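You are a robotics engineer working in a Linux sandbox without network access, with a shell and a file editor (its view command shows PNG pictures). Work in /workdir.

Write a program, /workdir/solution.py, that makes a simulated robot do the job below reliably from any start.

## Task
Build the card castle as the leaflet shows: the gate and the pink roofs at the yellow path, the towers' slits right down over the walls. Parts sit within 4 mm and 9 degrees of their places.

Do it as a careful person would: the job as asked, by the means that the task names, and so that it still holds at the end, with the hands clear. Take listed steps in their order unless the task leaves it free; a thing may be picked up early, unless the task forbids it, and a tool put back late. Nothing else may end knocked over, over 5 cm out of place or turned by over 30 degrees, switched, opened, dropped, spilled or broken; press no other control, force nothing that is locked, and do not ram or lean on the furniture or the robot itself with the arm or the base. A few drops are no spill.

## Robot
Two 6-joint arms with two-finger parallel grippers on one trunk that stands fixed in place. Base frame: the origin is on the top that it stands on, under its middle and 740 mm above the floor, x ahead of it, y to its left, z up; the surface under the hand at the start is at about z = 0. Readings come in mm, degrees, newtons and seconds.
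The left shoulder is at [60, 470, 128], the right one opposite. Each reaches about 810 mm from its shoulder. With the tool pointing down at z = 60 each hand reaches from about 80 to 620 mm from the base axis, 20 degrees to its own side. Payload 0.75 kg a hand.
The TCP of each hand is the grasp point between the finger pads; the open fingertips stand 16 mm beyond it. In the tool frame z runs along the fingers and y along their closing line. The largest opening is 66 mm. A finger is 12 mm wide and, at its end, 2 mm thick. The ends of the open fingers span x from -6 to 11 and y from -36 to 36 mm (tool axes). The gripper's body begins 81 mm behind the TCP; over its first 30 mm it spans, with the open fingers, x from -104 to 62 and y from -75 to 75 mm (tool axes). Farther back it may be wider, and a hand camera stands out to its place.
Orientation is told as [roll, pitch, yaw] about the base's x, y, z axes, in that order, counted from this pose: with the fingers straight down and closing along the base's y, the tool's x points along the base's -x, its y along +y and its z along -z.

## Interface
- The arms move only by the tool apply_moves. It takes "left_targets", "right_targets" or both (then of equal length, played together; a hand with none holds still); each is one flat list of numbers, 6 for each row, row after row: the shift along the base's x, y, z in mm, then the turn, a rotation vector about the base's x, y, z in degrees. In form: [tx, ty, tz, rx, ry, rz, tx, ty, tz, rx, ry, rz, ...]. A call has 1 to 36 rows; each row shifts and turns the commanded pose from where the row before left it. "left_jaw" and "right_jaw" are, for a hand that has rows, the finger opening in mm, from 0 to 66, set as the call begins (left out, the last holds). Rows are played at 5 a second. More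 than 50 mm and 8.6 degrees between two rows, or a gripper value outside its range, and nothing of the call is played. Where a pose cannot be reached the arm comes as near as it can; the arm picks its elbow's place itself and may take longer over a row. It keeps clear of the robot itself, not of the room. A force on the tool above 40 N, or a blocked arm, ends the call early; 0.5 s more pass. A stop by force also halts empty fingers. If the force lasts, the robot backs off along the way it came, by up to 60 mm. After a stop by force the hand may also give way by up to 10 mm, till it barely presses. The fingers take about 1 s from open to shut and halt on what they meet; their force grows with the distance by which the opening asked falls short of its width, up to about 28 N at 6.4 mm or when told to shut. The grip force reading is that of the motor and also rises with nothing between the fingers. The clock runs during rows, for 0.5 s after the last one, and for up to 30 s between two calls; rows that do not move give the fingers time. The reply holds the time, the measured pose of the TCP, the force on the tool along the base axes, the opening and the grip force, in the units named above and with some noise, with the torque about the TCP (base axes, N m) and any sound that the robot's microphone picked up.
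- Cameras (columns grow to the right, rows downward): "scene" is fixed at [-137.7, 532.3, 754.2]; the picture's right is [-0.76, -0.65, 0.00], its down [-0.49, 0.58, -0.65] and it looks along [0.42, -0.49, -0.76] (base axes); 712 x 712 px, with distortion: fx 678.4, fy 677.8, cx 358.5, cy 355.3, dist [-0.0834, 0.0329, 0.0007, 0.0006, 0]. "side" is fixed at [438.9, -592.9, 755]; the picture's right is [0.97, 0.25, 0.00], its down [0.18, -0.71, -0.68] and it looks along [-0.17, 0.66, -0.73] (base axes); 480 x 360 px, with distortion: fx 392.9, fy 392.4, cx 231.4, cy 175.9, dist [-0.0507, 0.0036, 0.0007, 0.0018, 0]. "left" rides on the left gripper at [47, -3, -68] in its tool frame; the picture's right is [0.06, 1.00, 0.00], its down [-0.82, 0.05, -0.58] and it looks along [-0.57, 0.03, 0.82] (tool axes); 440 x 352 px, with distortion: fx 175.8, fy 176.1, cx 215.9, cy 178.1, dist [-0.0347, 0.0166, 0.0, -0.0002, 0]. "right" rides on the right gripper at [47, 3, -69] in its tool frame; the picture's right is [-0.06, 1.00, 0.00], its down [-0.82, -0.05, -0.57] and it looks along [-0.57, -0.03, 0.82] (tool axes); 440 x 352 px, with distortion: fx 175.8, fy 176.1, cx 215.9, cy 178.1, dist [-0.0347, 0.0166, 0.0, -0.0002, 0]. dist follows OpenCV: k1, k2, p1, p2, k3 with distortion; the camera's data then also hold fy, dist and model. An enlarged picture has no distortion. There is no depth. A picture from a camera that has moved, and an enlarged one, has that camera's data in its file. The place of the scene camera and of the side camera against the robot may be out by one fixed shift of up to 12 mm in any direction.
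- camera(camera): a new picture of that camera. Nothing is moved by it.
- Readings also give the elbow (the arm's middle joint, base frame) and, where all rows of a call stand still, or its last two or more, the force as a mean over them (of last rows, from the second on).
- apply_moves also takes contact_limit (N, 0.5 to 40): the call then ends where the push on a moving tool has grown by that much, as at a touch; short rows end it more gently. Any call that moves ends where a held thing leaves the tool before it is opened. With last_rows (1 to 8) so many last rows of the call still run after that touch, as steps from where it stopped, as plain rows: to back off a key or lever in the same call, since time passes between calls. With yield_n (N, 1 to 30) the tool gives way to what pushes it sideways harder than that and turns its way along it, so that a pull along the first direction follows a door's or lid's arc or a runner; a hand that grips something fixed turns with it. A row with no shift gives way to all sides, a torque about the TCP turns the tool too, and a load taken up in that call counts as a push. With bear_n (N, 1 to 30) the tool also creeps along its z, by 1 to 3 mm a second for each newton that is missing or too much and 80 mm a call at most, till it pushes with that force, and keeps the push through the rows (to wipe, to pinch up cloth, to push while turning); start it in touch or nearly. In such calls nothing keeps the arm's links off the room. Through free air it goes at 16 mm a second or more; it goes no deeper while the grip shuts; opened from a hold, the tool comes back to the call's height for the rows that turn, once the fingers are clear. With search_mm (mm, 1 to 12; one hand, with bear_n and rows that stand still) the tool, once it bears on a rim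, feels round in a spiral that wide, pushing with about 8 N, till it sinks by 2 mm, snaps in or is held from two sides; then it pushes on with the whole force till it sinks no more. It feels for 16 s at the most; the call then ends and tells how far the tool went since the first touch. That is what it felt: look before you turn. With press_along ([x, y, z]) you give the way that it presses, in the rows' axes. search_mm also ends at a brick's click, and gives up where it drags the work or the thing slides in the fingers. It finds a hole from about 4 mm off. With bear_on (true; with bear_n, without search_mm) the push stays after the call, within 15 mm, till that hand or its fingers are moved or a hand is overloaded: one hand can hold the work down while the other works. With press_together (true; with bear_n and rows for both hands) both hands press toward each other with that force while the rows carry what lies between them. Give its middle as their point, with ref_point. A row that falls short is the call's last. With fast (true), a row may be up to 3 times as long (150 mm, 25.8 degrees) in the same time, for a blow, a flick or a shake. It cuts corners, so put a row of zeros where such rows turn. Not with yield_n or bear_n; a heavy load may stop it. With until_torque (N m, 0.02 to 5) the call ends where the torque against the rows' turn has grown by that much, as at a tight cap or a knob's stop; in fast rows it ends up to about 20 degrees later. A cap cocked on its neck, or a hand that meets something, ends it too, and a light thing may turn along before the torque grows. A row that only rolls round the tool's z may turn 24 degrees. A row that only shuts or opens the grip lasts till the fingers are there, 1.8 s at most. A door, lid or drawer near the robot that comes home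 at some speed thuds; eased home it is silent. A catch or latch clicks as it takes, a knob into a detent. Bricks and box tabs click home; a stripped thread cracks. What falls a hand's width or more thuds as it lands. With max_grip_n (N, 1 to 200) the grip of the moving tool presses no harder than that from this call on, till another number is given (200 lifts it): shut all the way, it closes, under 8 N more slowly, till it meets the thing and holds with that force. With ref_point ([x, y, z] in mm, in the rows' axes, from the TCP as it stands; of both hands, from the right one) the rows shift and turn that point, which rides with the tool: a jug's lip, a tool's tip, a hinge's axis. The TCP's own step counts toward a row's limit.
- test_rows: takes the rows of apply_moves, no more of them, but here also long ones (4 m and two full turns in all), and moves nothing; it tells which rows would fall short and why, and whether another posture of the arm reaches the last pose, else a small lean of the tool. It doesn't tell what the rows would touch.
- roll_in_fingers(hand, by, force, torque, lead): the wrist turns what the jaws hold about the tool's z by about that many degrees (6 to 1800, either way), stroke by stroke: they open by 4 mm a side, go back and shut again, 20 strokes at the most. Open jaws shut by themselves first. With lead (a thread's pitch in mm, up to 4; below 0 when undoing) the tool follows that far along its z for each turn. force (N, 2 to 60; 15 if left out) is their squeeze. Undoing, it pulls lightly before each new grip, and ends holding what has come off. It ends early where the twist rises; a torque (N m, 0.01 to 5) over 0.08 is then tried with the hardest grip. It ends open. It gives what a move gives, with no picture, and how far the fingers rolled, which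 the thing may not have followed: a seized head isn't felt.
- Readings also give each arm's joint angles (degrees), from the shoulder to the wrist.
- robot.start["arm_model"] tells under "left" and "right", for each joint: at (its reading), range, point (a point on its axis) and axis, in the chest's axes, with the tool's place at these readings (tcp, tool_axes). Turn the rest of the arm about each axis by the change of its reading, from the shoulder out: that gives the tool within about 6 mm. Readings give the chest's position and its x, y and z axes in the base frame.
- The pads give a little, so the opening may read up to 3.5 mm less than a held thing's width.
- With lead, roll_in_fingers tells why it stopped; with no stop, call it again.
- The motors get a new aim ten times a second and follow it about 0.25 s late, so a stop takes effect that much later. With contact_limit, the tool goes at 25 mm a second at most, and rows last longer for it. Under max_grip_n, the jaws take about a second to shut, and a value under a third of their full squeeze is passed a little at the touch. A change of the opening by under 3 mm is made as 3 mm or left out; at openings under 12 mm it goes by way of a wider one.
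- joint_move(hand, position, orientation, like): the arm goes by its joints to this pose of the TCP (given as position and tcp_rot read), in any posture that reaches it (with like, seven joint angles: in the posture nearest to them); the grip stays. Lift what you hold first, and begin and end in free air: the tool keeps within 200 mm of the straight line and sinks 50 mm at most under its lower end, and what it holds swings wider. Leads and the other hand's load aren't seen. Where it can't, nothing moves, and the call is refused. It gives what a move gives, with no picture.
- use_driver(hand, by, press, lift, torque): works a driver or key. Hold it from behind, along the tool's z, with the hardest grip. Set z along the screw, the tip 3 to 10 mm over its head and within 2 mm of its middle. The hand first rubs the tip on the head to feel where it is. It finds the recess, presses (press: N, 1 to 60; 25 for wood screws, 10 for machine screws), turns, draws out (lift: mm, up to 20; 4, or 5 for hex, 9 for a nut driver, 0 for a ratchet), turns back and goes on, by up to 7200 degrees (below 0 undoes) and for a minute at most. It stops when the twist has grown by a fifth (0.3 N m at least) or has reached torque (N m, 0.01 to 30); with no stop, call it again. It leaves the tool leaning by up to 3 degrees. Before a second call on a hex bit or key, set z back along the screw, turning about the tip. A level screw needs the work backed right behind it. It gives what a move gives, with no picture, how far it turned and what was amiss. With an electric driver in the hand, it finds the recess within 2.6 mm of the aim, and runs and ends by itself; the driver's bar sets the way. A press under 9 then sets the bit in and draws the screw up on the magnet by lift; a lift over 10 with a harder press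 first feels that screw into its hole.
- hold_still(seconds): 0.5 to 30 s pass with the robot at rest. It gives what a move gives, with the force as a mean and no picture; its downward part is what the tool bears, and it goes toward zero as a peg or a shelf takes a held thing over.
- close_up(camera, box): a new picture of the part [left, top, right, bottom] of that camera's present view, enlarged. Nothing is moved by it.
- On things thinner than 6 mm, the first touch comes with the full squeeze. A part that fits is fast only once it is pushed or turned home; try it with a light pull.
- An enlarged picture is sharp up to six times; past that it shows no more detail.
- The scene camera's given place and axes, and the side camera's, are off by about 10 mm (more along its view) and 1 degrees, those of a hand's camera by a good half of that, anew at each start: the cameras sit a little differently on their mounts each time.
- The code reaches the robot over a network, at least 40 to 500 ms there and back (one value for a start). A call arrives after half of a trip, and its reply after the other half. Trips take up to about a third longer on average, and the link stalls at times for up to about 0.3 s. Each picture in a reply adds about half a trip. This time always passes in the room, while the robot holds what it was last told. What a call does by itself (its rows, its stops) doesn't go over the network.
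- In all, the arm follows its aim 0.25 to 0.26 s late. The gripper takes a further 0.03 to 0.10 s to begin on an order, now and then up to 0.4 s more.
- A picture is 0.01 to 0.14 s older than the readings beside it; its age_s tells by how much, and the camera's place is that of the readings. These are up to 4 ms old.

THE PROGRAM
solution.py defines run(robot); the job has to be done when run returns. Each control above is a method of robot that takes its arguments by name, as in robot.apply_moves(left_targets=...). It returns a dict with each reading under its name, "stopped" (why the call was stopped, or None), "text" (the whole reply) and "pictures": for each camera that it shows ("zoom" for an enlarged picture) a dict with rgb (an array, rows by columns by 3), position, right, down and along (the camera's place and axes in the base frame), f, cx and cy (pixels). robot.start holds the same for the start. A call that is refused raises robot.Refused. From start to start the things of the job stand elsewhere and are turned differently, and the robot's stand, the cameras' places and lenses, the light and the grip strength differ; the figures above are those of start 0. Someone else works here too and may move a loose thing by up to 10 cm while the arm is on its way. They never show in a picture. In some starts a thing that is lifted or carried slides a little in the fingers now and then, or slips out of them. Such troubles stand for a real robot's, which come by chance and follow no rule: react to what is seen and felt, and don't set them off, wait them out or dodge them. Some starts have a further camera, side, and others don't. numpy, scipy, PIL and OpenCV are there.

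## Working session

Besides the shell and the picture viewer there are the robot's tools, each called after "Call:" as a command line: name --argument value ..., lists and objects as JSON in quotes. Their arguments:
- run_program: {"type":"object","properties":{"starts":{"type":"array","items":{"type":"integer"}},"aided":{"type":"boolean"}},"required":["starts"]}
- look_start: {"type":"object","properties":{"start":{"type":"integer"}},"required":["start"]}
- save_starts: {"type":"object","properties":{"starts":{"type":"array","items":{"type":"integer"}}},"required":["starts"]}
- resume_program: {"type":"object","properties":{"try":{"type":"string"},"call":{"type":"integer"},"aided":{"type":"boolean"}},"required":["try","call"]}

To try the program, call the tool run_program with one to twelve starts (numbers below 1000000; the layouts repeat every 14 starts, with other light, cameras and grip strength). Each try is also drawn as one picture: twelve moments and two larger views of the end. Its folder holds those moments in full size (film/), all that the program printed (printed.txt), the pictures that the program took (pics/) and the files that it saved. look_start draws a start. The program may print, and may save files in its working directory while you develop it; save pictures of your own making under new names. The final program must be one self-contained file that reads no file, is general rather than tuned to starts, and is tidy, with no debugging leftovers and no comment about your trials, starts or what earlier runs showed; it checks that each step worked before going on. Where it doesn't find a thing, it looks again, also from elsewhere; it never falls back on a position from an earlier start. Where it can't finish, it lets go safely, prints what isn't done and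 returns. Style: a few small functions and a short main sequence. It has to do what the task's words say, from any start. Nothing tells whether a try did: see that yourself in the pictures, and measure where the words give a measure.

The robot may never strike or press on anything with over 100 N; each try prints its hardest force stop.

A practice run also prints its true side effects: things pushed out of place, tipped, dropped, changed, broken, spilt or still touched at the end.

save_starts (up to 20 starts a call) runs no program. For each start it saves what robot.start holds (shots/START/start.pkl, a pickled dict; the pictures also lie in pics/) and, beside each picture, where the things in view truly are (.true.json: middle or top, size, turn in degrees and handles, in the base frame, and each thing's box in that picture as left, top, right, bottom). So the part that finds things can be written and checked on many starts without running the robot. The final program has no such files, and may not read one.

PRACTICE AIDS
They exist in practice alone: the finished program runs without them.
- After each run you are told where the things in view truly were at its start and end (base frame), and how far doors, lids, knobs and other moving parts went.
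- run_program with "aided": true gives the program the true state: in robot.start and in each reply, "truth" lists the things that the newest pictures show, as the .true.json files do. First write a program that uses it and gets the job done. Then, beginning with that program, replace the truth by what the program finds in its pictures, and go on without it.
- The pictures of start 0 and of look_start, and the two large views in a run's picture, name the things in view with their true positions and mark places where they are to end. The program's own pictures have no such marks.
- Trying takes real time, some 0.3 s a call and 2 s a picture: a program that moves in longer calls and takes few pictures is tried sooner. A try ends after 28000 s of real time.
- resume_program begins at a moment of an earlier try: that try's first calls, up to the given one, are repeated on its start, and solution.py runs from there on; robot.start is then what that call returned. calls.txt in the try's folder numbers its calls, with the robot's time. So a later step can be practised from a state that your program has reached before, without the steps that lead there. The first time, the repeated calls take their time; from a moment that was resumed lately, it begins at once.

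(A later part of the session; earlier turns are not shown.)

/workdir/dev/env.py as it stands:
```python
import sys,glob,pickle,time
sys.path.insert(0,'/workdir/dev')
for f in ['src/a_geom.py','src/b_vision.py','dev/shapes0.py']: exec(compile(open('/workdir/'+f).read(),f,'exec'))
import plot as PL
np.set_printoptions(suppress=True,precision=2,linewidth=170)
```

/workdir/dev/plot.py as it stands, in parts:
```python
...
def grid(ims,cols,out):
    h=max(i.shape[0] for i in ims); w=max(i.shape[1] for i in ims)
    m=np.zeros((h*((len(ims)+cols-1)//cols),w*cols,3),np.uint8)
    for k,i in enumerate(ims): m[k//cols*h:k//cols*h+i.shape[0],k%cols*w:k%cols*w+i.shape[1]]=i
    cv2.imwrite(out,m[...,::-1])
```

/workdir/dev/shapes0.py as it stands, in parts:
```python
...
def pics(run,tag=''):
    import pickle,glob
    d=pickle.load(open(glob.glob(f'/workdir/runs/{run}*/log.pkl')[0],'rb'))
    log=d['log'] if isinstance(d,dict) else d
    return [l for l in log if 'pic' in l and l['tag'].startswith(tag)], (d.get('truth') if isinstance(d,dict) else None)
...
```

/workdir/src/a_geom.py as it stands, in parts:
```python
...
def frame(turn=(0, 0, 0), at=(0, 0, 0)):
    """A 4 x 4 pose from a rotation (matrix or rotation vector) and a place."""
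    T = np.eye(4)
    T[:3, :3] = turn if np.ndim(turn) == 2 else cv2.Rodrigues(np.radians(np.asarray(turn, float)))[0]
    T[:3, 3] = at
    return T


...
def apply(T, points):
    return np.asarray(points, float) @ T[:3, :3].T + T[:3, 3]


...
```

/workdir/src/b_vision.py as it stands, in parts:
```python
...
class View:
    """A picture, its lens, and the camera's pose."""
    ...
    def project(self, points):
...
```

```bash
cd /workdir && cat runs/007_start3/map.txt | head -30; cat runs/008_start3/map.txt | cut -c1-200
```

```text
66 60 0 [-3, 175, 175, -3, -3]
66 60 -45 [-3, 170, 175, -3, -3]
66 60 -90 [205, 170, 170, -3, -3]
66 60 -135 [205, 170, 170, -3, -3]
66 60 -180 [205, 165, 170, -3, -3]
66 60 -225 [205, 170, 170, -3, -3]
66 105 0 [-3, 175, 175, -3, -3]
66 105 -45 [-3, 170, 175, -3, -3]
66 105 -90 [205, 170, 170, -3, -3]
66 105 -135 [205, 170, 170, -3, -3]
66 105 -180 [205, 165, 170, -3, -3]
66 105 -225 [205, 170, 170, -3, -3]
66 160 0 [-3, 175, 175, -3, -3]
66 160 -45 [-3, 170, 175, -3, -3]
66 160 -90 [-3, 170, 170, -3, -3]
66 160 -135 [-3, 170, 170, -3, -3]
66 160 -180 [-3, 165, 170, -3, -3]
66 160 -225 [-3, 170, 170, -3, -3]
66 240 0 [-3, 175, 175, -3, -3]
66 240 -45 [-3, 170, 175, -3, -3]
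66 240 -90 [-3, 170, 170, -3, -3]
66 240 -135 [-3, 170, 170, -3, -3]
66 240 -180 [-3, 165, 170, -3, -3]
66 240 -225 [-3, 170, 170, -3, -3]
3 60 0 [-3, 175, 175, -3, -3]
3 60 -45 [-3, 170, 175, -3, -3]
3 60 -90 [205, 170, 170, -3, -3]
3 60 -135 [205, 170, 170, -3, -3]
3 60 -180 [205, 165, 170, -3, -3]
3 60 -225 [205, 170, 170, -3, -3]
250 150 70 [146. 235.] 
250 150 76 [120. 227.] 
250 150 78 [112. 225.] row 1 (row 1: the arm would meet the robot's body; short by 7.0 mm and 0.0 degrees; no clear posture reaches the last pose from here; it does with the tool turned by [0.0, 15.0,
250 150 82 [ 95. 222.] row 1 (row 1: the arm would meet the robot's body; short by 26.0 mm and 0.0 degrees; no clear posture reaches the last pose from here; it does with the tool turned by [0.0, 15.0
250 150 90 [ 60. 220.] row 1 (row 1: the arm would meet the robot's body; short by 61.0 mm and 0.0 degrees; no clear posture reaches the last pose from here; it does with the tool turned by [0.0, 30.0
250 150 97 [ 30. 222.] row 1 (row 1: the arm would meet the robot's body; short by 91.0 mm and 0.0 degrees; no clear posture reaches the last pose from here; it does with the tool turned by [0.0, 30.0
250 150 105 [ -5. 229.] row 1 (row 1: the arm would meet the robot's body; short by 124.0 mm and 0.0 degrees; no clear posture reaches the last pose from here)
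250 150 115 [-46. 243.] row 1 (row 1: the arm would meet the robot's body; short by 163.0 mm and 0.0 degrees; no clear posture reaches the last pose from here)
250 150 130 [-101.  278.] row 1 (row 1: the arm would meet the robot's body; short by 216.0 mm and 0.0 degrees; no clear posture reaches the last pose from here)
250 150 150 [-157.  345.] row 1 (row 1: the arm would meet the robot's body; short by 275.0 mm and 0.0 degrees; no clear posture reaches the last pose from here)
250 60 70 [146. 235.] 
250 60 76 [120. 227.] 
250 60 78 [112. 225.] row 1 (row 1: the arm would meet the robot's body; short by 10.0 mm and 0.0 degrees; no clear posture reaches the last pose from here; it does with the tool turned by [0.0, 15.0,
250 60 82 [ 95. 222.] row 1 (row 1: the arm would meet the robot's body; short by 37.0 mm and 0.0 degrees; no clear posture reaches the last pose from here; it does with the tool turned by [0.0, 15.0,
250 60 90 [ 60. 220.] row 1 (row 1: the arm would meet the robot's body; short by 81.0 mm and 0.0 degrees; no clear posture reaches the last pose from here; it does with the tool turned by [0.0, 30.0,
250 60 97 [ 30. 222.] row 1 (row 1: the arm would meet the robot's body; short by 113.0 mm and 0.0 degrees; no clear posture reaches the last pose from here; it does with the tool turned by [0.0, 30.0
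250 60 105 [ -5. 229.] row 1 (row 1: the arm would meet the robot's body; short by 146.0 mm and 0.0 degrees; no clear posture reaches the last pose from here)
250 60 115 [-46. 243.] row 1 (row 1: the arm would meet the robot's body; short by 184.0 mm and 0.0 degrees; no clear posture reaches the last pose from here)
250 60 130 [-101.  278.] row 1 (row 1: the arm would meet the robot's body; short by 235.0 mm and 0.0 degrees; no clear posture reaches the last pose from here)
250 60 150 [-157.  345.] row 1 (row 1: the arm would meet the robot's body; short by 292.0 mm and 0.0 degrees; no clear posture reaches the last pose from here)
150 150 70 [111. 329.] 
150 150 76 [ 96. 324.] 
150 150 78 [ 91. 323.] row 1 (row 1: the arm would meet the robot's body; short by 6.0 mm and 0.0 degrees; no clear posture reaches the last pose from here; it does with the tool turned by [0.0, 15.0,
150 150 82 [ 81. 321.] row 1 (row 1: the arm would meet the robot's body; short by 23.0 mm and 0.0 degrees; no clear posture reaches the last pose from here; it does with the tool turned by [0.0, 15.0
150 150 90 [ 60. 320.] row 1 (row 1: the arm would meet the robot's body; short by 48.0 mm and 0.0 degrees; no clear posture reaches the last pose from here; it does with the tool turned by [0.0, 15.0
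150 150 97 [ 42. 321.] row 1 (row 1: the arm would meet the robot's body; short by 69.0 mm and 0.0 degrees; no clear posture reaches the last pose from here; it does with the tool turned by [0.0, 30.0
150 150 105 [ 21. 325.] row 1 (row 1: the arm would meet the robot's body; short by 92.0 mm and 0.0 degrees; no clear posture reaches the last pose from here; it does with the tool turned by [0.0, 30.
150 150 115 [ -3. 334.] row 1 (row 1: the arm would meet the robot's body; short by 118.0 mm and 0.0 degrees; no clear posture reaches the last pose from here; it does with the tool turned by [0.0, 30
150 150 130 [-36. 355.] row 1 (row 1: the arm would meet the robot's body; short by 155.0 mm and 0.0 degrees; no clear posture reaches the last pose from here)
150 150 150 [-70. 395.] row 1 (row 1: the arm would meet the robot's body; short by 196.0 mm and 0.0 degrees; no clear posture reaches the last pose from here)
350 150 70 [180. 141.] 
350 150 76 [145. 130.] 
350 150 78 [133. 128.] row 1 (row 1: the arm would meet the robot's body; short by 12.0 mm and 0.0 degrees; no clear posture reaches the last pose from here; it does with the tool turned by [0.0, 15.0
350 150 82 [109. 123.] row 1 (row 1: the arm would meet the robot's body; short by 45.0 mm and 0.0 degrees; no clear posture reaches the last pose from here; it does with the tool turned by [0.0, 15.0
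350 150 90 [ 60. 120.] row 1 (row 1: the arm would meet the robot's body; short by 96.0 mm and 0.0 degrees; no clear posture reaches the last pose from here; it does with the tool turned by [0.0, 30.0
350 150 97 [ 17. 123.] row 1 (row 1: the arm would meet the robot's body; short by 134.0 mm and 0.0 degrees; no clear posture reaches the last pose from here)
350 150 105 [-31. 132.] row 1 (row 1: the arm would meet the robot's body; short by 174.0 mm and 0.0 degrees; no clear posture reaches the last pose from here)
350 150 115 [-88. 153.] row 1 (row 1: the arm would meet the robot's body; short by 221.0 mm and 0.0 degrees; no clear posture reaches the last pose from here)
350 150 130 [-165.  202.] row 1 (row 1: the arm would meet the robot's body; short by 284.0 mm and 0.0 degrees; no clear posture reaches the last pose from here)
350 150 150 [-243.  295.] row 1 (row 1: the arm would meet the robot's body; short by 356.0 mm and 0.0 degrees; no clear posture reaches the last pose from here)
250 330 70 [146. 235.] 
250 330 76 [120. 227.] 
250 330 78 [112. 225.] row 1 (row 1: the arm would meet the robot's body; short by 10.0 mm and 0.0 degrees; no clear posture reaches the last pose from here; it does with the tool turned by [0.0, 15.0
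250 330 82 [ 95. 222.] row 1 (row 1: the arm would meet the robot's body; short by 36.0 mm and 0.0 degrees; no clear posture reaches the last pose from here; it does with the tool turned by [0.0, 15.0
250 330 90 [ 60. 220.] row 1 (row 1: the arm would meet the robot's body; short by 77.0 mm and 0.0 degrees; no clear posture reaches the last pose from here; it does with the tool turned by [0.0, 30.0
250 330 97 [ 30. 222.] row 1 (row 1: the arm would meet the robot's body; short by 109.0 mm and 0.0 degrees; no clear posture reaches the last pose from here; it does with the tool turned by [0.0, 30.
250 330 105 [ -5. 229.] row 1 (row 1: the arm would meet the robot's body; short by 142.0 mm and 0.0 degrees; no clear posture reaches the last pose from here)
250 330 115 [-46. 243.] row 1 (row 1: the arm would meet the robot's body; short by 180.0 mm and 0.0 degrees; no clear posture reaches the last pose from here)
250 330 130 [-101.  278.] row 1 (row 1: the arm would meet the robot's body; short by 231.0 mm and 0.0 degrees; no clear posture reaches the last pose from here)
250 330 150 [-157.  345.] row 1 (row 1: the arm would meet the robot's body; short by 288.0 mm and 0.0 degrees; no clear posture reaches the last pose from here)
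out -60 every row is in reach
out -80 left hand would fall short: row 10 (row 10: the arm would meet the robot's body; short by 63.0 mm and 14.0 degrees; no clear posture reaches the last pose from here; it does with the tool turn
out -100 left hand would fall short: row 8, 9, 10 (row 8: the arm would meet the robot's body; short by 7.0 mm and 2.0 degrees; no clear posture reaches the last pose from here)
out -130 left hand would fall short: row 7, 8, 9, 10 (row 7: the arm would meet the robot's body; short by 22.0 mm and 5.0 degrees; no clear posture reaches the last pose from here)
[44, 218, 170] refused it found no way there; nothing moved
[0, 220, 170] refused it found no way there; nothing moved
[95, 20, 100] refused it found no way there; nothing moved
```

```bash
cd /workdir && cat dev/sheet.py dev/plot.py && python3 - <<'E'
exec(open('dev/env.py').read())
L,t=pics('006_start3')
print([(i,l['tag'],l['hand'],round(l['pic']['f'])) for i,l in enumerate(L)])
ims=[l['pic']['rgb'] for l in L]
PL.grid(ims,4,'/tmp/a.png')
E
```

```text
import sys,pickle; sys.path.insert(0,'dev')
from plot import *
log=pickle.load(open(sys.argv[1],'rb'))
if isinstance(log,dict): log=log['log']
ims=[l['pic']['rgb'] for l in log if l.get('kind')=='pic' and l['tag'].startswith(tuple(sys.argv[2].split(',')))]
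grid(ims,int(sys.argv[3]),'/tmp/a.png')
import numpy as np, cv2
def plot(series,size=(420,300),title='',lines=True):
    im=np.full((size[1],size[0],3),255,np.uint8)
    xs=np.concatenate([np.array(s[0],float) for s in series]); ys=np.concatenate([np.array(s[1],float) for s in series])
    x0,x1,y0,y1=xs.min(),xs.max()+1e-9,ys.min(),ys.max()+1e-9
    f=lambda x,y:(int(45+(x-x0)/(x1-x0)*(size[0]-55)),int(size[1]-25-(y-y0)/(y1-y0)*(size[1]-45)))
    for t in np.linspace(0,1,5):
        cv2.line(im,f(x0,y0+t*(y1-y0)),f(x1,y0+t*(y1-y0)),(225,225,225)); cv2.line(im,f(x0+t*(x1-x0),y0),f(x0+t*(x1-x0),y1),(225,225,225))
        cv2.putText(im,'%.2f'%(y0+t*(y1-y0)),(0,f(x0,y0+t*(y1-y0))[1]+4),0,.36,(0,0,0)); cv2.putText(im,'%.2f'%(x0+t*(x1-x0)),(f(x0+t*(x1-x0),y0)[0]-22,size[1]-8),0,.36,(0,0,0))
    cols=[(200,0,0),(0,0,220),(0,150,0),(200,0,200),(0,150,200),(0,0,0)]
    for k,s in enumerate(series):
        pts=[f(x,y) for x,y in zip(s[0],s[1])]
        for a in pts: cv2.circle(im,a,2,cols[k%6],-1)
        if lines:
            for a,b in zip(pts,pts[1:]): cv2.line(im,a,b,cols[k%6],1,cv2.LINE_AA)
    cv2.putText(im,title,(50,13),0,.45,(0,0,0))
    return im
def grid(ims,cols,out):
    h=max(i.shape[0] for i in ims); w=max(i.shape[1] for i in ims)
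    m=np.zeros((h*((len(ims)+cols-1)//cols),w*cols,3),np.uint8)
    for k,i in enumerate(ims): m[k//cols*h:k//cols*h+i.shape[0],k%cols*w:k%cols*w+i.shape[1]]=i
    cv2.imwrite(out,m[...,::-1])
[(0, 'rail_full', 'left', 176), (1, 'rail', 'left', 1444), (2, 'rail_full', 'left', 176), (3, 'rail', 'left', 701), (4, 'roof_full', 'left', 176), (5, 'roof', 'left', 710), (6, 'tower_full', 'left', 176), (7, 'tower', 'left', 500), (8, 'wall_full', 'left', 176), (9, 'wall', 'left', 401), (10, 'wall_end_full', 'left', 176), (11, 'wall_end', 'left', 487), (12, 'gate_full', 'left', 176), (13, 'gate', 'left', 570), (14, 'gate_full', 'left', 176), (15, 'gate', 'left', 569), (16, 'roof_full', 'right', 176), (17, 'roof', 'right', 570)]
```

View /tmp/a.png

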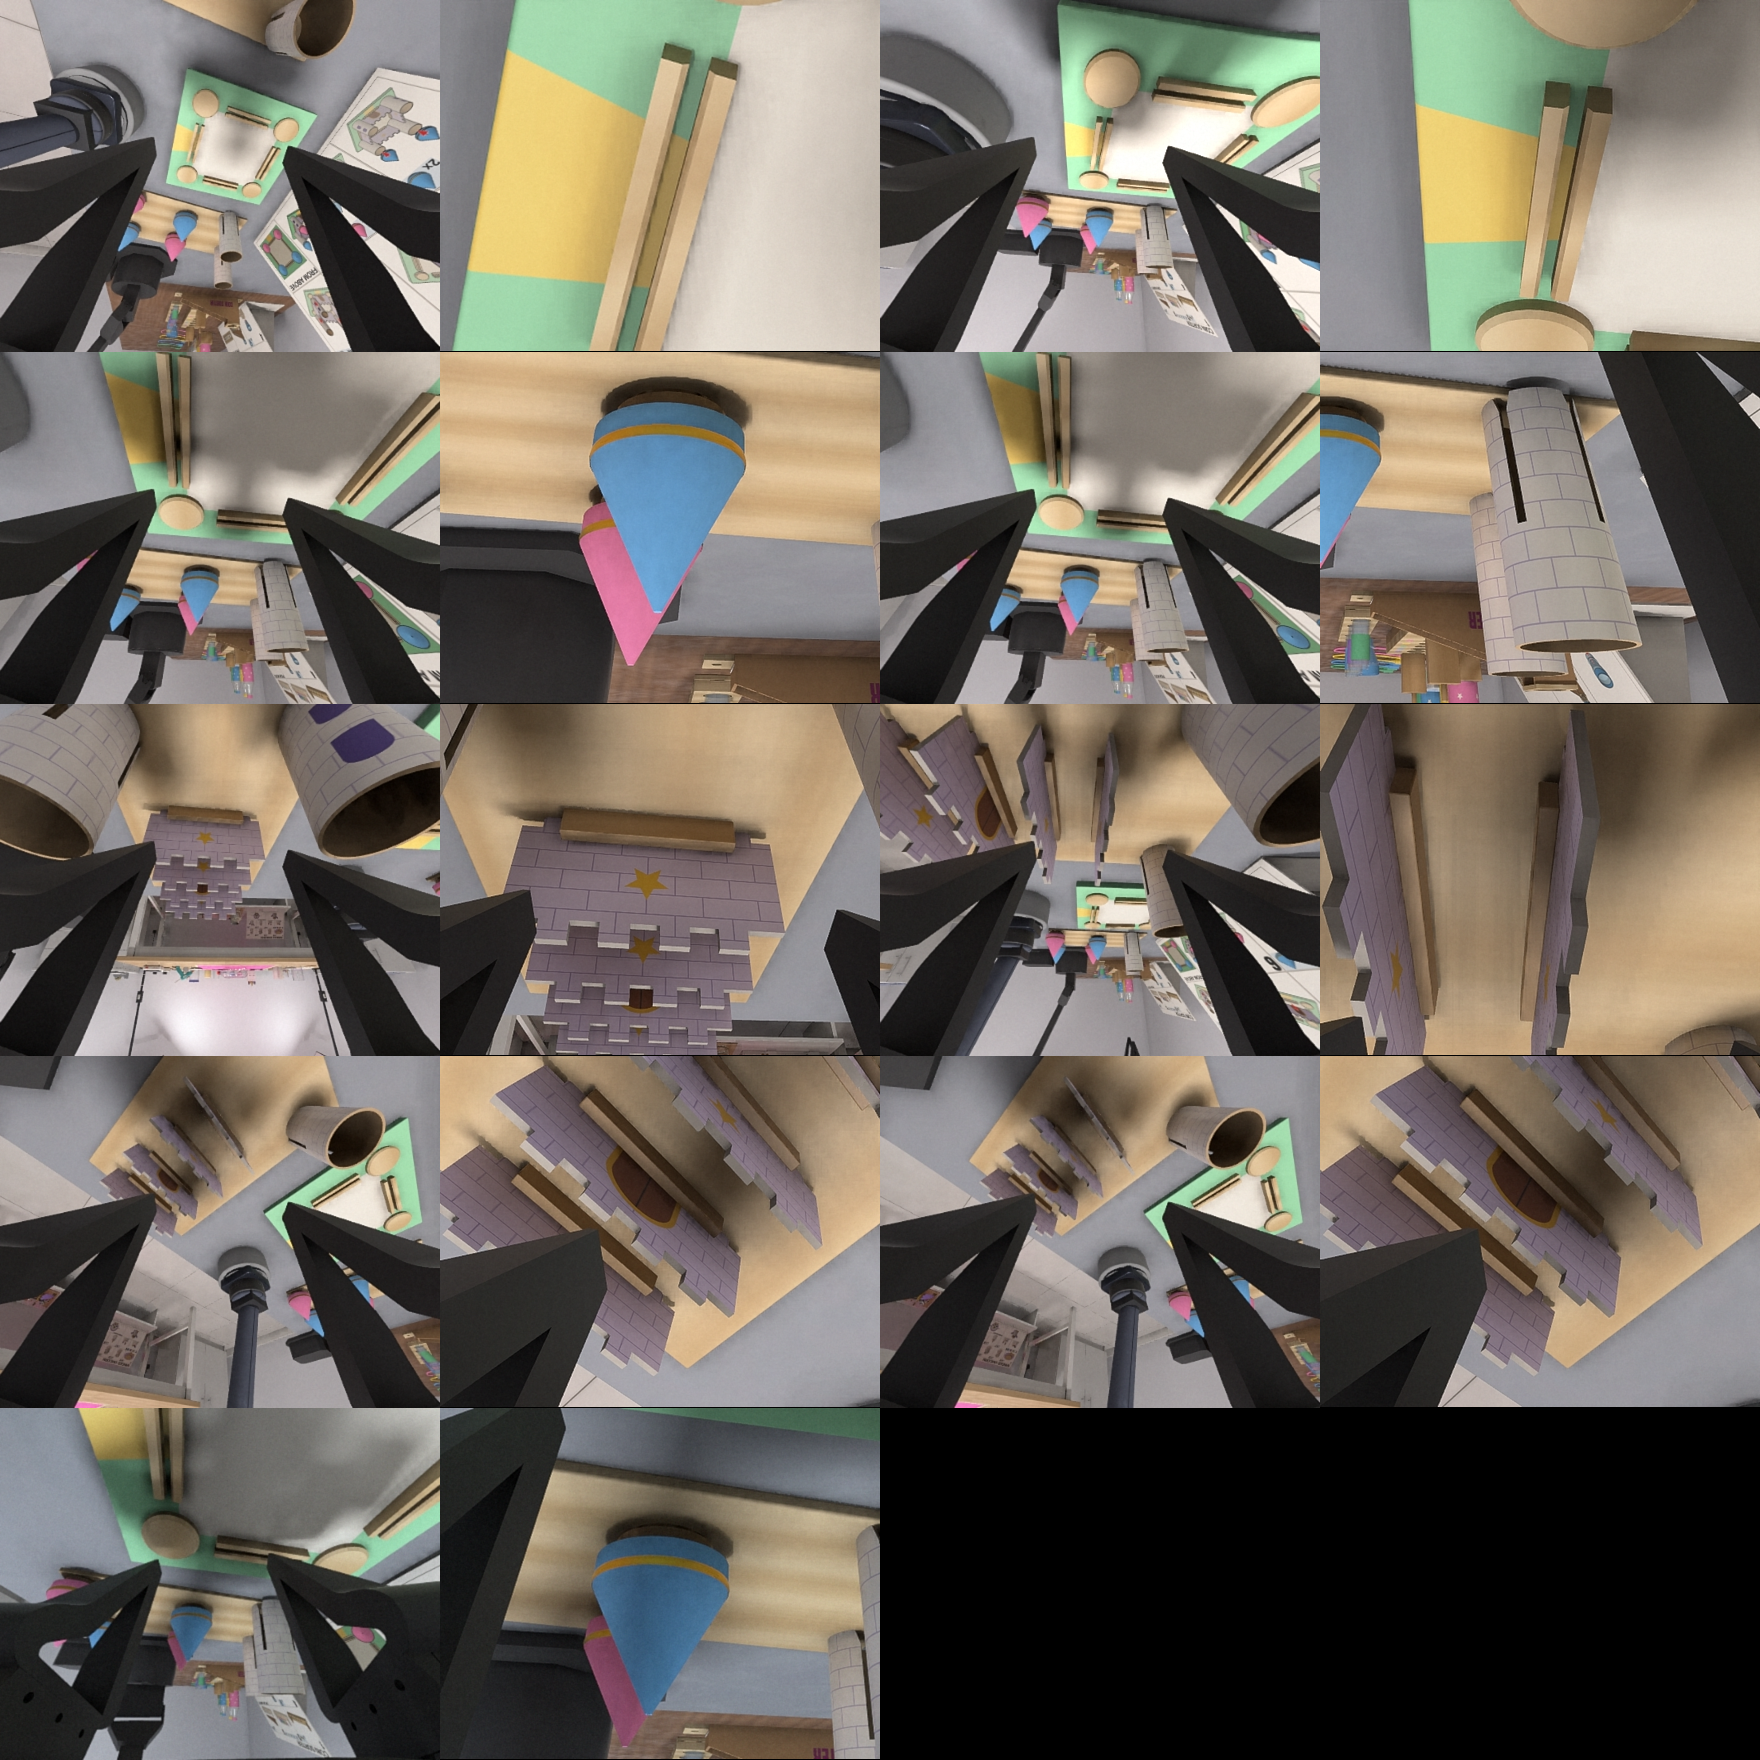

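```bash
cd /workdir && python3 - <<'E'
exec(open('dev/env.py').read())
L,t=pics('006_start3')
im=L[9]['pic']['rgb'][80:340,40:380]
im=cv2.resize(im,None,fx=4,fy=4,interpolation=cv2.INTER_CUBIC)
im=np.clip(im*1.35,0,255).astype(np.uint8)
cv2.imwrite('/tmp/a.png',im[...,::-1])
E
```

```text
(no output)
```

View /tmp/a.png

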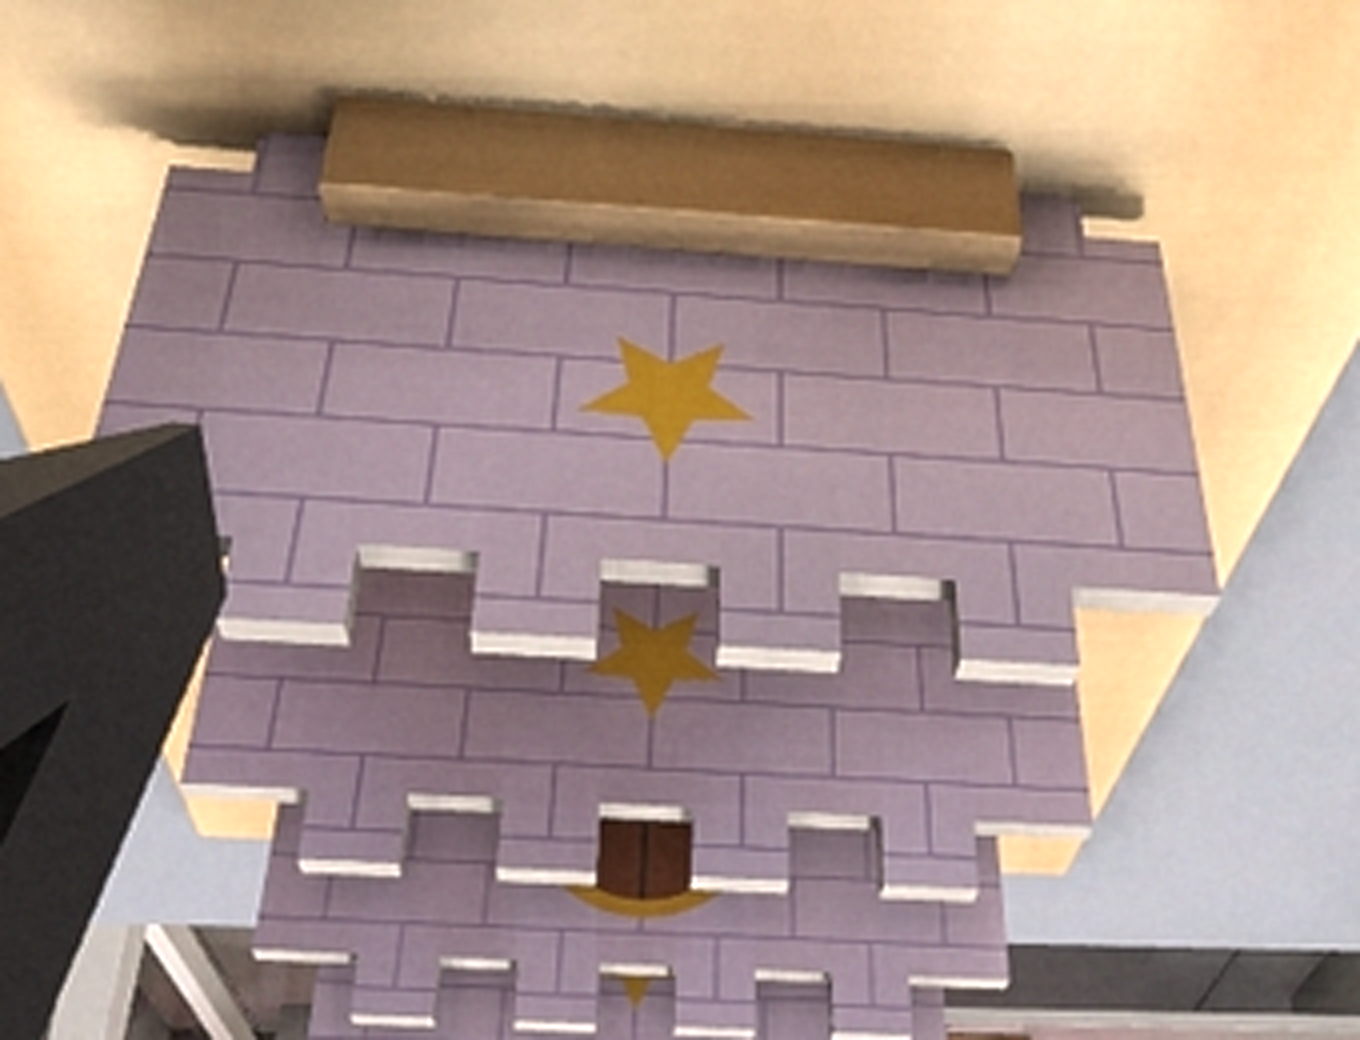

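```bash
cd /workdir && python3 - <<'E'
exec(open('dev/env.py').read())
L,t=pics('006_start3')
v=View(L[9]['pic'])
def pts(p):
    a,n,h,m1,m2,m3,m4=p
    return np.array([(a,0),(a,n),(53,n),(53,h),(m4,h),(m4,64),(m3,64),(m3,h),(m2,h),(m2,64),(m1,64),(m1,h),(-m1,h),(-m1,64),(-m2,64),(-m2,h),(-m3,h),(-m3,64),(-m4,64),(-53,n),(-a,n),(-a,0)])
px=np.array([(1080,201),(1083,237),(1159,242),(1219,595),(1073,590),(1079,665),(960,661),(956,581),(840,574),(840,653),(718,647),(719,567),(601,560),(597,638),(472,631),(478,552),(359,546),(349,625),(222,619),(169,168),(255,172),(263,134)])
px=(px+.5)/4-.5+[40,80]
def res(x):
    P=pts(x[6:]); P=np.c_[np.zeros(len(P)),P]
    return (v.project(apply(frame(x[3:6],x[:3]),P))-px).ravel()
for s in(0,180):
  r=least_squares(res,np.r_[135,214,6,0,0,s,45,7,56,5,16,27,38]); print(r.x,np.abs(r.fun).max())
im=np.hstack([L[5]['pic']['rgb'][:,120:340],L[7]['pic']['rgb'][:,130:350]])
im=cv2.resize(im,None,fx=3.5,fy=3.5,interpolation=cv2.INTER_CUBIC)
cv2.imwrite('/tmp/a.png',im[...,::-1])
E
```

```text
[-1.55e+09  5.86e+07 -1.19e+09  1.08e+01 -2.08e+01 -2.71e+01 -5.42e+08 -4.22e+08  3.05e+07 -8.39e+07 -2.53e+08 -4.11e+08 -5.63e+08] 129.67903571406922
[139.87 219.22  11.33   2.67  -0.31 175.11  44.62   6.24  55.05   5.42  16.56  27.39  38.39] 0.8152404920833192
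```

View /tmp/a.png

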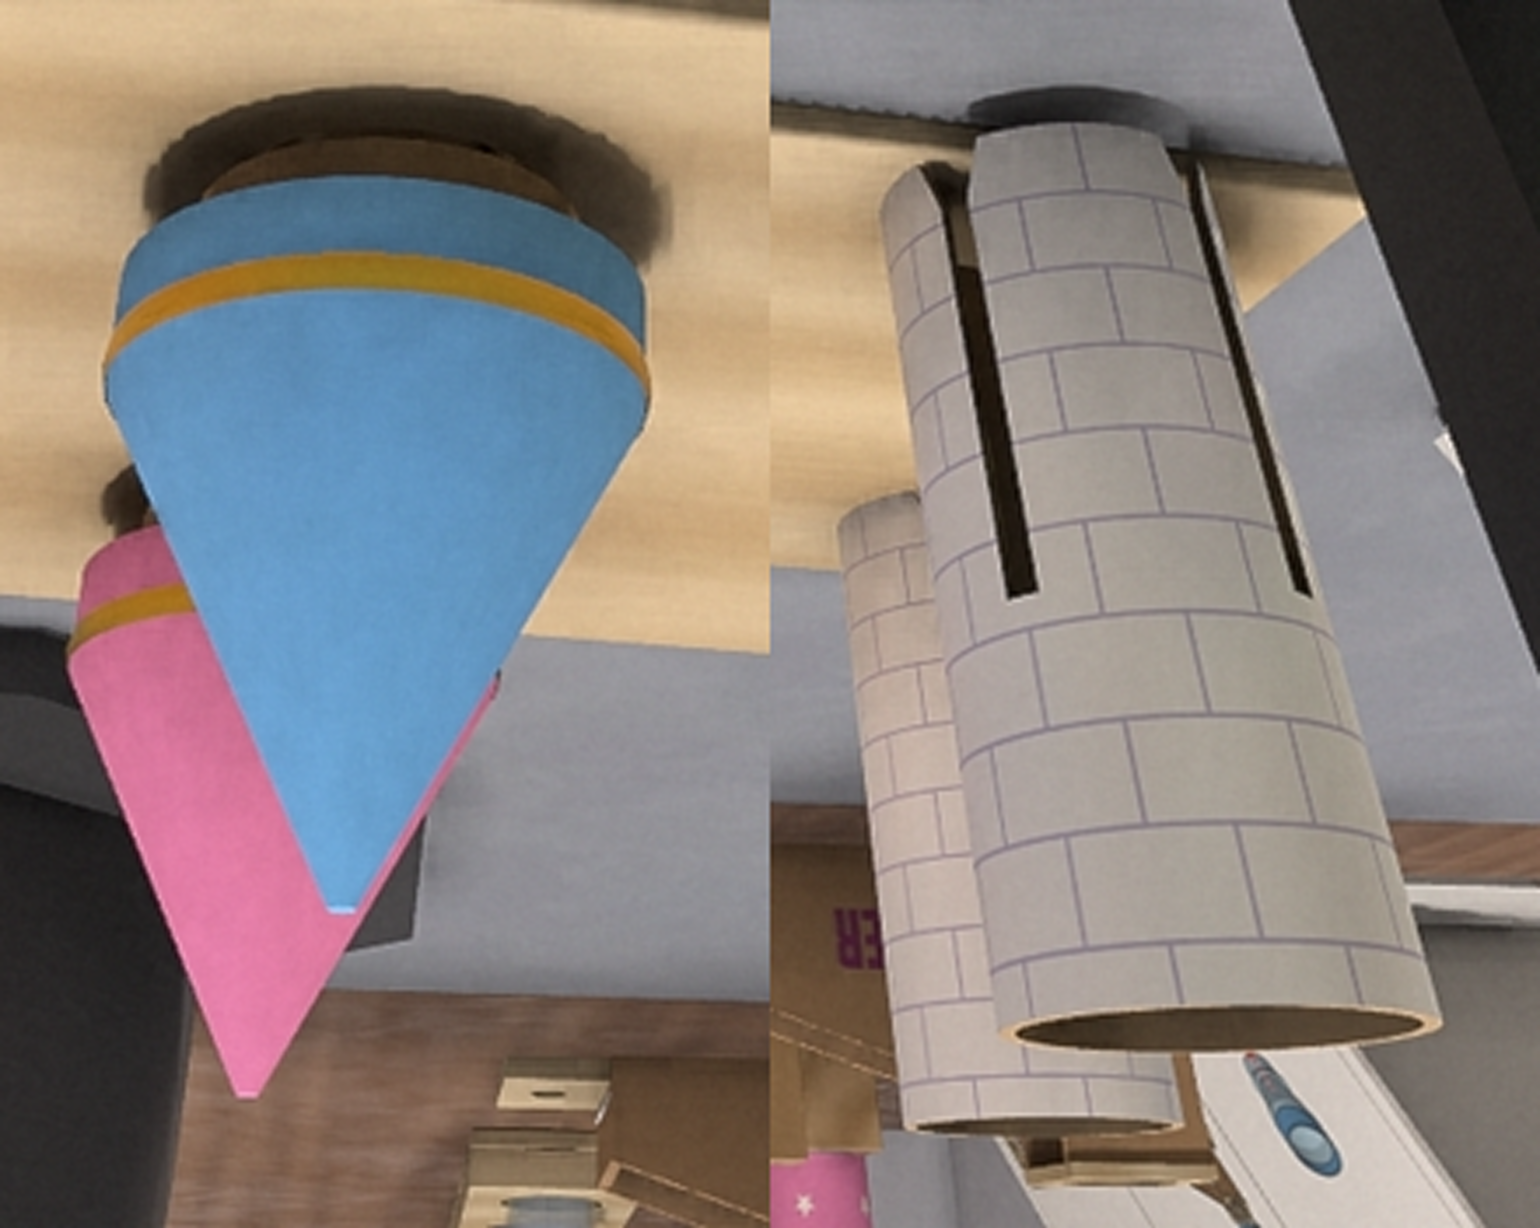

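```bash
cd /workdir && python3 - <<'E'
exec(open('dev/env.py').read())
L,t=pics('006_start3')
tt=np.linspace(0,2*np.pi,3000)
def cd(v,T,r,z,px):
    u=v.project(apply(T,np.c_[r*np.cos(tt),r*np.sin(tt),0*tt+z]))
    return [np.linalg.norm(u-p,axis=1).min() for p in px]
v=View(L[5]['pic']); f=lambda a:(np.array(a,float)+.5)/3.5-.5+[120,0]
def res(x):
    T=frame([x[3],x[4],0],x[:3]); z1,z2,z3,rp,rt=x[5:]
    return np.r_[cd(v,T,rp,0,f([(385,135),(300,145),(460,142),(215,185),(560,192)])),cd(v,T,26,z1,f([(375,175),(250,187),(500,191),(150,228),(610,232)])),
      cd(v,T,26,z2,f([(372,251),(250,262),(500,270),(150,303),(600,318)])),cd(v,T,26,z3,f([(372,289),(250,298),(500,308),(150,335),(600,355),(104,378),(651,398)])),
      cd(v,T,rt,65,f([(328,910),(355,910),(341,913)])),x[3:5]*.1]
r=least_squares(res,[152,-215,6,0,0,9,19,23,19,1.2],diff_step=None,x_scale=1,method='lm',jac='2-point'); 
from scipy.optimize import minimize
best=None
for k in range(6):
    x0=np.array([152,-215,6,0,0,9,19,23,19,1.2])+np.r_[np.random.randn(3)*6,np.zeros(7)]
    r=least_squares(res,x0,diff_step=1e-3)
    print('roof',r.x,round(r.cost,2))
v=View(L[7]['pic']); f=lambda a:(np.array(a,float)+.5)/3.5-.5+[130-220,0]
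def res(x):
    T=frame([x[3],x[4],0],x[:3])@frame(x[5]*Z); ri,sl,w,fw,fh=x[6:]
    P=lambda a,y,z: apply(T@frame(a*Z),[[np.sqrt(22**2-y*y),y,z]])[0]
    Q=np.array([P(0,w,sl),P(0,-w,sl),P(-90,w,sl),P(-90,-w,sl),P(0,w,fh),P(0,-w,fh),P(0,fw,0),P(0,-fw,0),P(-90,fw,0),P(-90,w,fh)])
    return np.r_[cd(v,T,22,0,f([(1075,123),(1010,128),(1130,127),(900,178)])),cd(v,T,22,95,f([(1000,1031),(1442,1022),(1220,1004),(1220,1051),(1100,1010),(1350,1006)])),
       cd(v,T,ri,95,f([(1015,1031),(1428,1022)])),(v.project(Q)-f([(1006,599),(1039,592),(1296,592),(1312,599),(943,216),(969,205),(918,163),(976,139),(1163,137),(1187,196)])).ravel(),x[3:5]*.1]
for k in range(4):
    x0=np.array([248,-195,6,0,0,150+k*10,20.5,56,2.2,5,7])+np.r_[np.random.randn(3)*4,np.zeros(8)]
    r=least_squares(res,x0,diff_step=1e-3)
    print('tower',r.x,round(r.cost,2))
E
```

```text
roof [ 154.19 -192.51    8.43   -2.61    0.03    8.29   16.25   19.78   19.13  -15.22] 4.97
roof [ 154.04 -195.45    6.38   -1.48   -0.07    8.1    16.1    19.63   19.13   13.04] 5.19
roof [ 156.64 -147.86   44.86  -35.85    1.48   16.17   27.87   33.02   21.23   10.15] 19.96
roof [ 153.24 -203.99   -0.41    1.78    0.24    8.4    16.53   20.1    18.39    1.27] 12.95
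roof [ 154.4  -191.15    9.64   -3.28   -0.16    8.18   16.14   19.67   19.35  -16.65] 4.9
roof [ 154.25 -194.21    7.34   -2.01   -0.27    8.1    16.09   19.62   19.23   14.26] 5.0
tower [ 250.44 -183.04    0.29    2.35    0.22  141.07   20.51   56.37    2.13    4.49    8.55] 2.28
tower [ 250.32 -183.      0.33    2.31    0.24  140.78   20.53   56.36    2.13    4.49    8.57] 2.3
tower [ 250.4  -183.07    0.28    2.36    0.25  140.95   20.51   56.37    2.13    4.49    8.55] 2.29
tower [ 250.4  -182.97    0.33    2.32    0.2   141.02   20.51   56.37    2.13    4.49    8.57] 2.28
```

```bash
cd /workdir && cat dev/e5.py | head -50; python3 - <<'E'
exec(open('dev/env.py').read())
L,t=pics('009_start12','fingers')
print([(i,l['tag'],l['hand'],round(l['pic']['f']),l['read'][l['hand']+'_gripper_width']) for i,l in enumerate(L)])
ims=[np.clip(255*(l['pic']['rgb']/255.)**.6,0,255).astype(np.uint8) for l in L]
PL.grid(ims,3,'/tmp/a.png')
E
```

```text
def run(robot):
    log=[]; arms=[Arm(robot,h,log) for h in('left','right')]
    base=[t for t in robot.start['truth'] if t['name']=='castle base'][0]['centre']
    rng=np.random.default_rng(int(base[0]))
    for A in arms:
        s=SIDE[A.h]; p=A.cmd[:3,3]
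        A.go(down([min(p[0],330),p[1],max(p[2],300)])); A.go(down([280,s*450,300]))
    for A in arms:
        s=SIDE[A.h]
        for p,yaw,tilt in [([210,s*400,300],-90,0),([210,s*290,300],-90,10),([210,s*170,290],-90,10),([200,s*300,260],-180,0),([200,s*150,260],-180,0)]:
            A.go(down(p,yaw*s,(s*tilt,0,0))); A.snap('survey')
            if p[1]==s*400:
                for jaw in(3,30,66):
                    A.play([A.cmd]*6,jaw=jaw); A.snap('fingers%d'%jaw,[110,100,330,276])
        for yaw,t in ((-180,(0,25,0)),(-135,(-20,20,0)),(-90,(-25,0,0)),(-90,(0,0,0)),(-45,(0,20,0)),(0,(0,30,0)),(0,(-20,5,0)),(45,(-15,15,0))):
            T=down([0,0,0],yaw*s,(s*t[0],t[1],0))
            view=T[:3,:3]@[-0.3,0,0.95]; cam=np.array([base[0],base[1],10])-view*235
            T[:3,3]=cam-T[:3,:3]@[47,0,-68]
            while abs(ik(A.h,T)[0])>75: T[0,3]+=5
            A.go(T); A.snap('base')
        A.go(down([220,s*200,280])); A.go(down([280,s*450,300]))
    arms[0].snap('scene',cam='scene')
    pickle.dump(dict(log=log,truth=robot.start['truth']),open('log.pkl','wb'))
[(0, 'fingers3', 'left', 345, 3.1), (1, 'fingers30', 'left', 345, 30.1), (2, 'fingers66', 'left', 345, 66.1), (3, 'fingers3', 'right', 345, 3.5), (4, 'fingers30', 'right', 345, 29.7), (5, 'fingers66', 'right', 345, 65.5)]
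```

View /tmp/a.png

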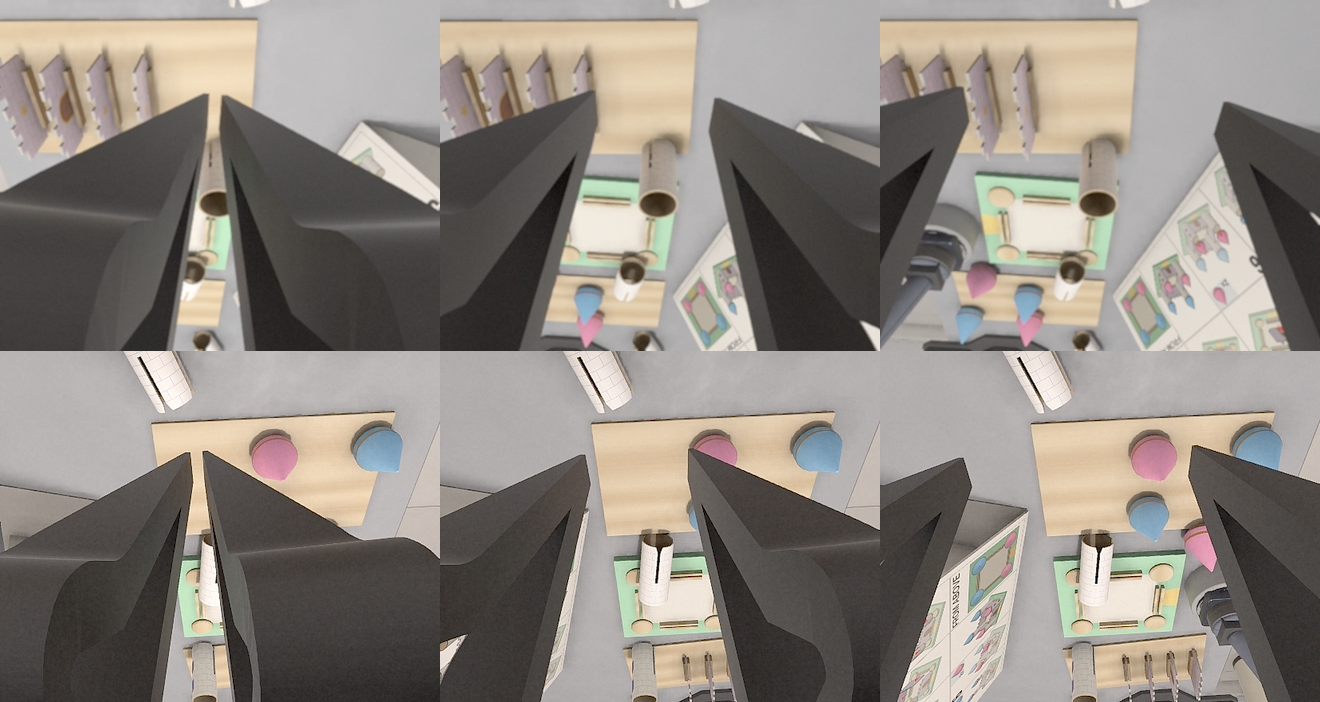

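```bash
cd /workdir && python3 - <<'E'
exec(open('dev/env.py').read())
L,t=pics('009_start12','fingers')
ims=[cv2.resize(np.clip(255*(l['pic']['rgb'][80:220,110:310]/255.)**.6,0,255).astype(np.uint8),None,fx=4,fy=4,interpolation=cv2.INTER_CUBIC) for l in (L[3],L[4])]
PL.grid(ims,2,'/tmp/a.png')
E
```

```text
(no output)
```

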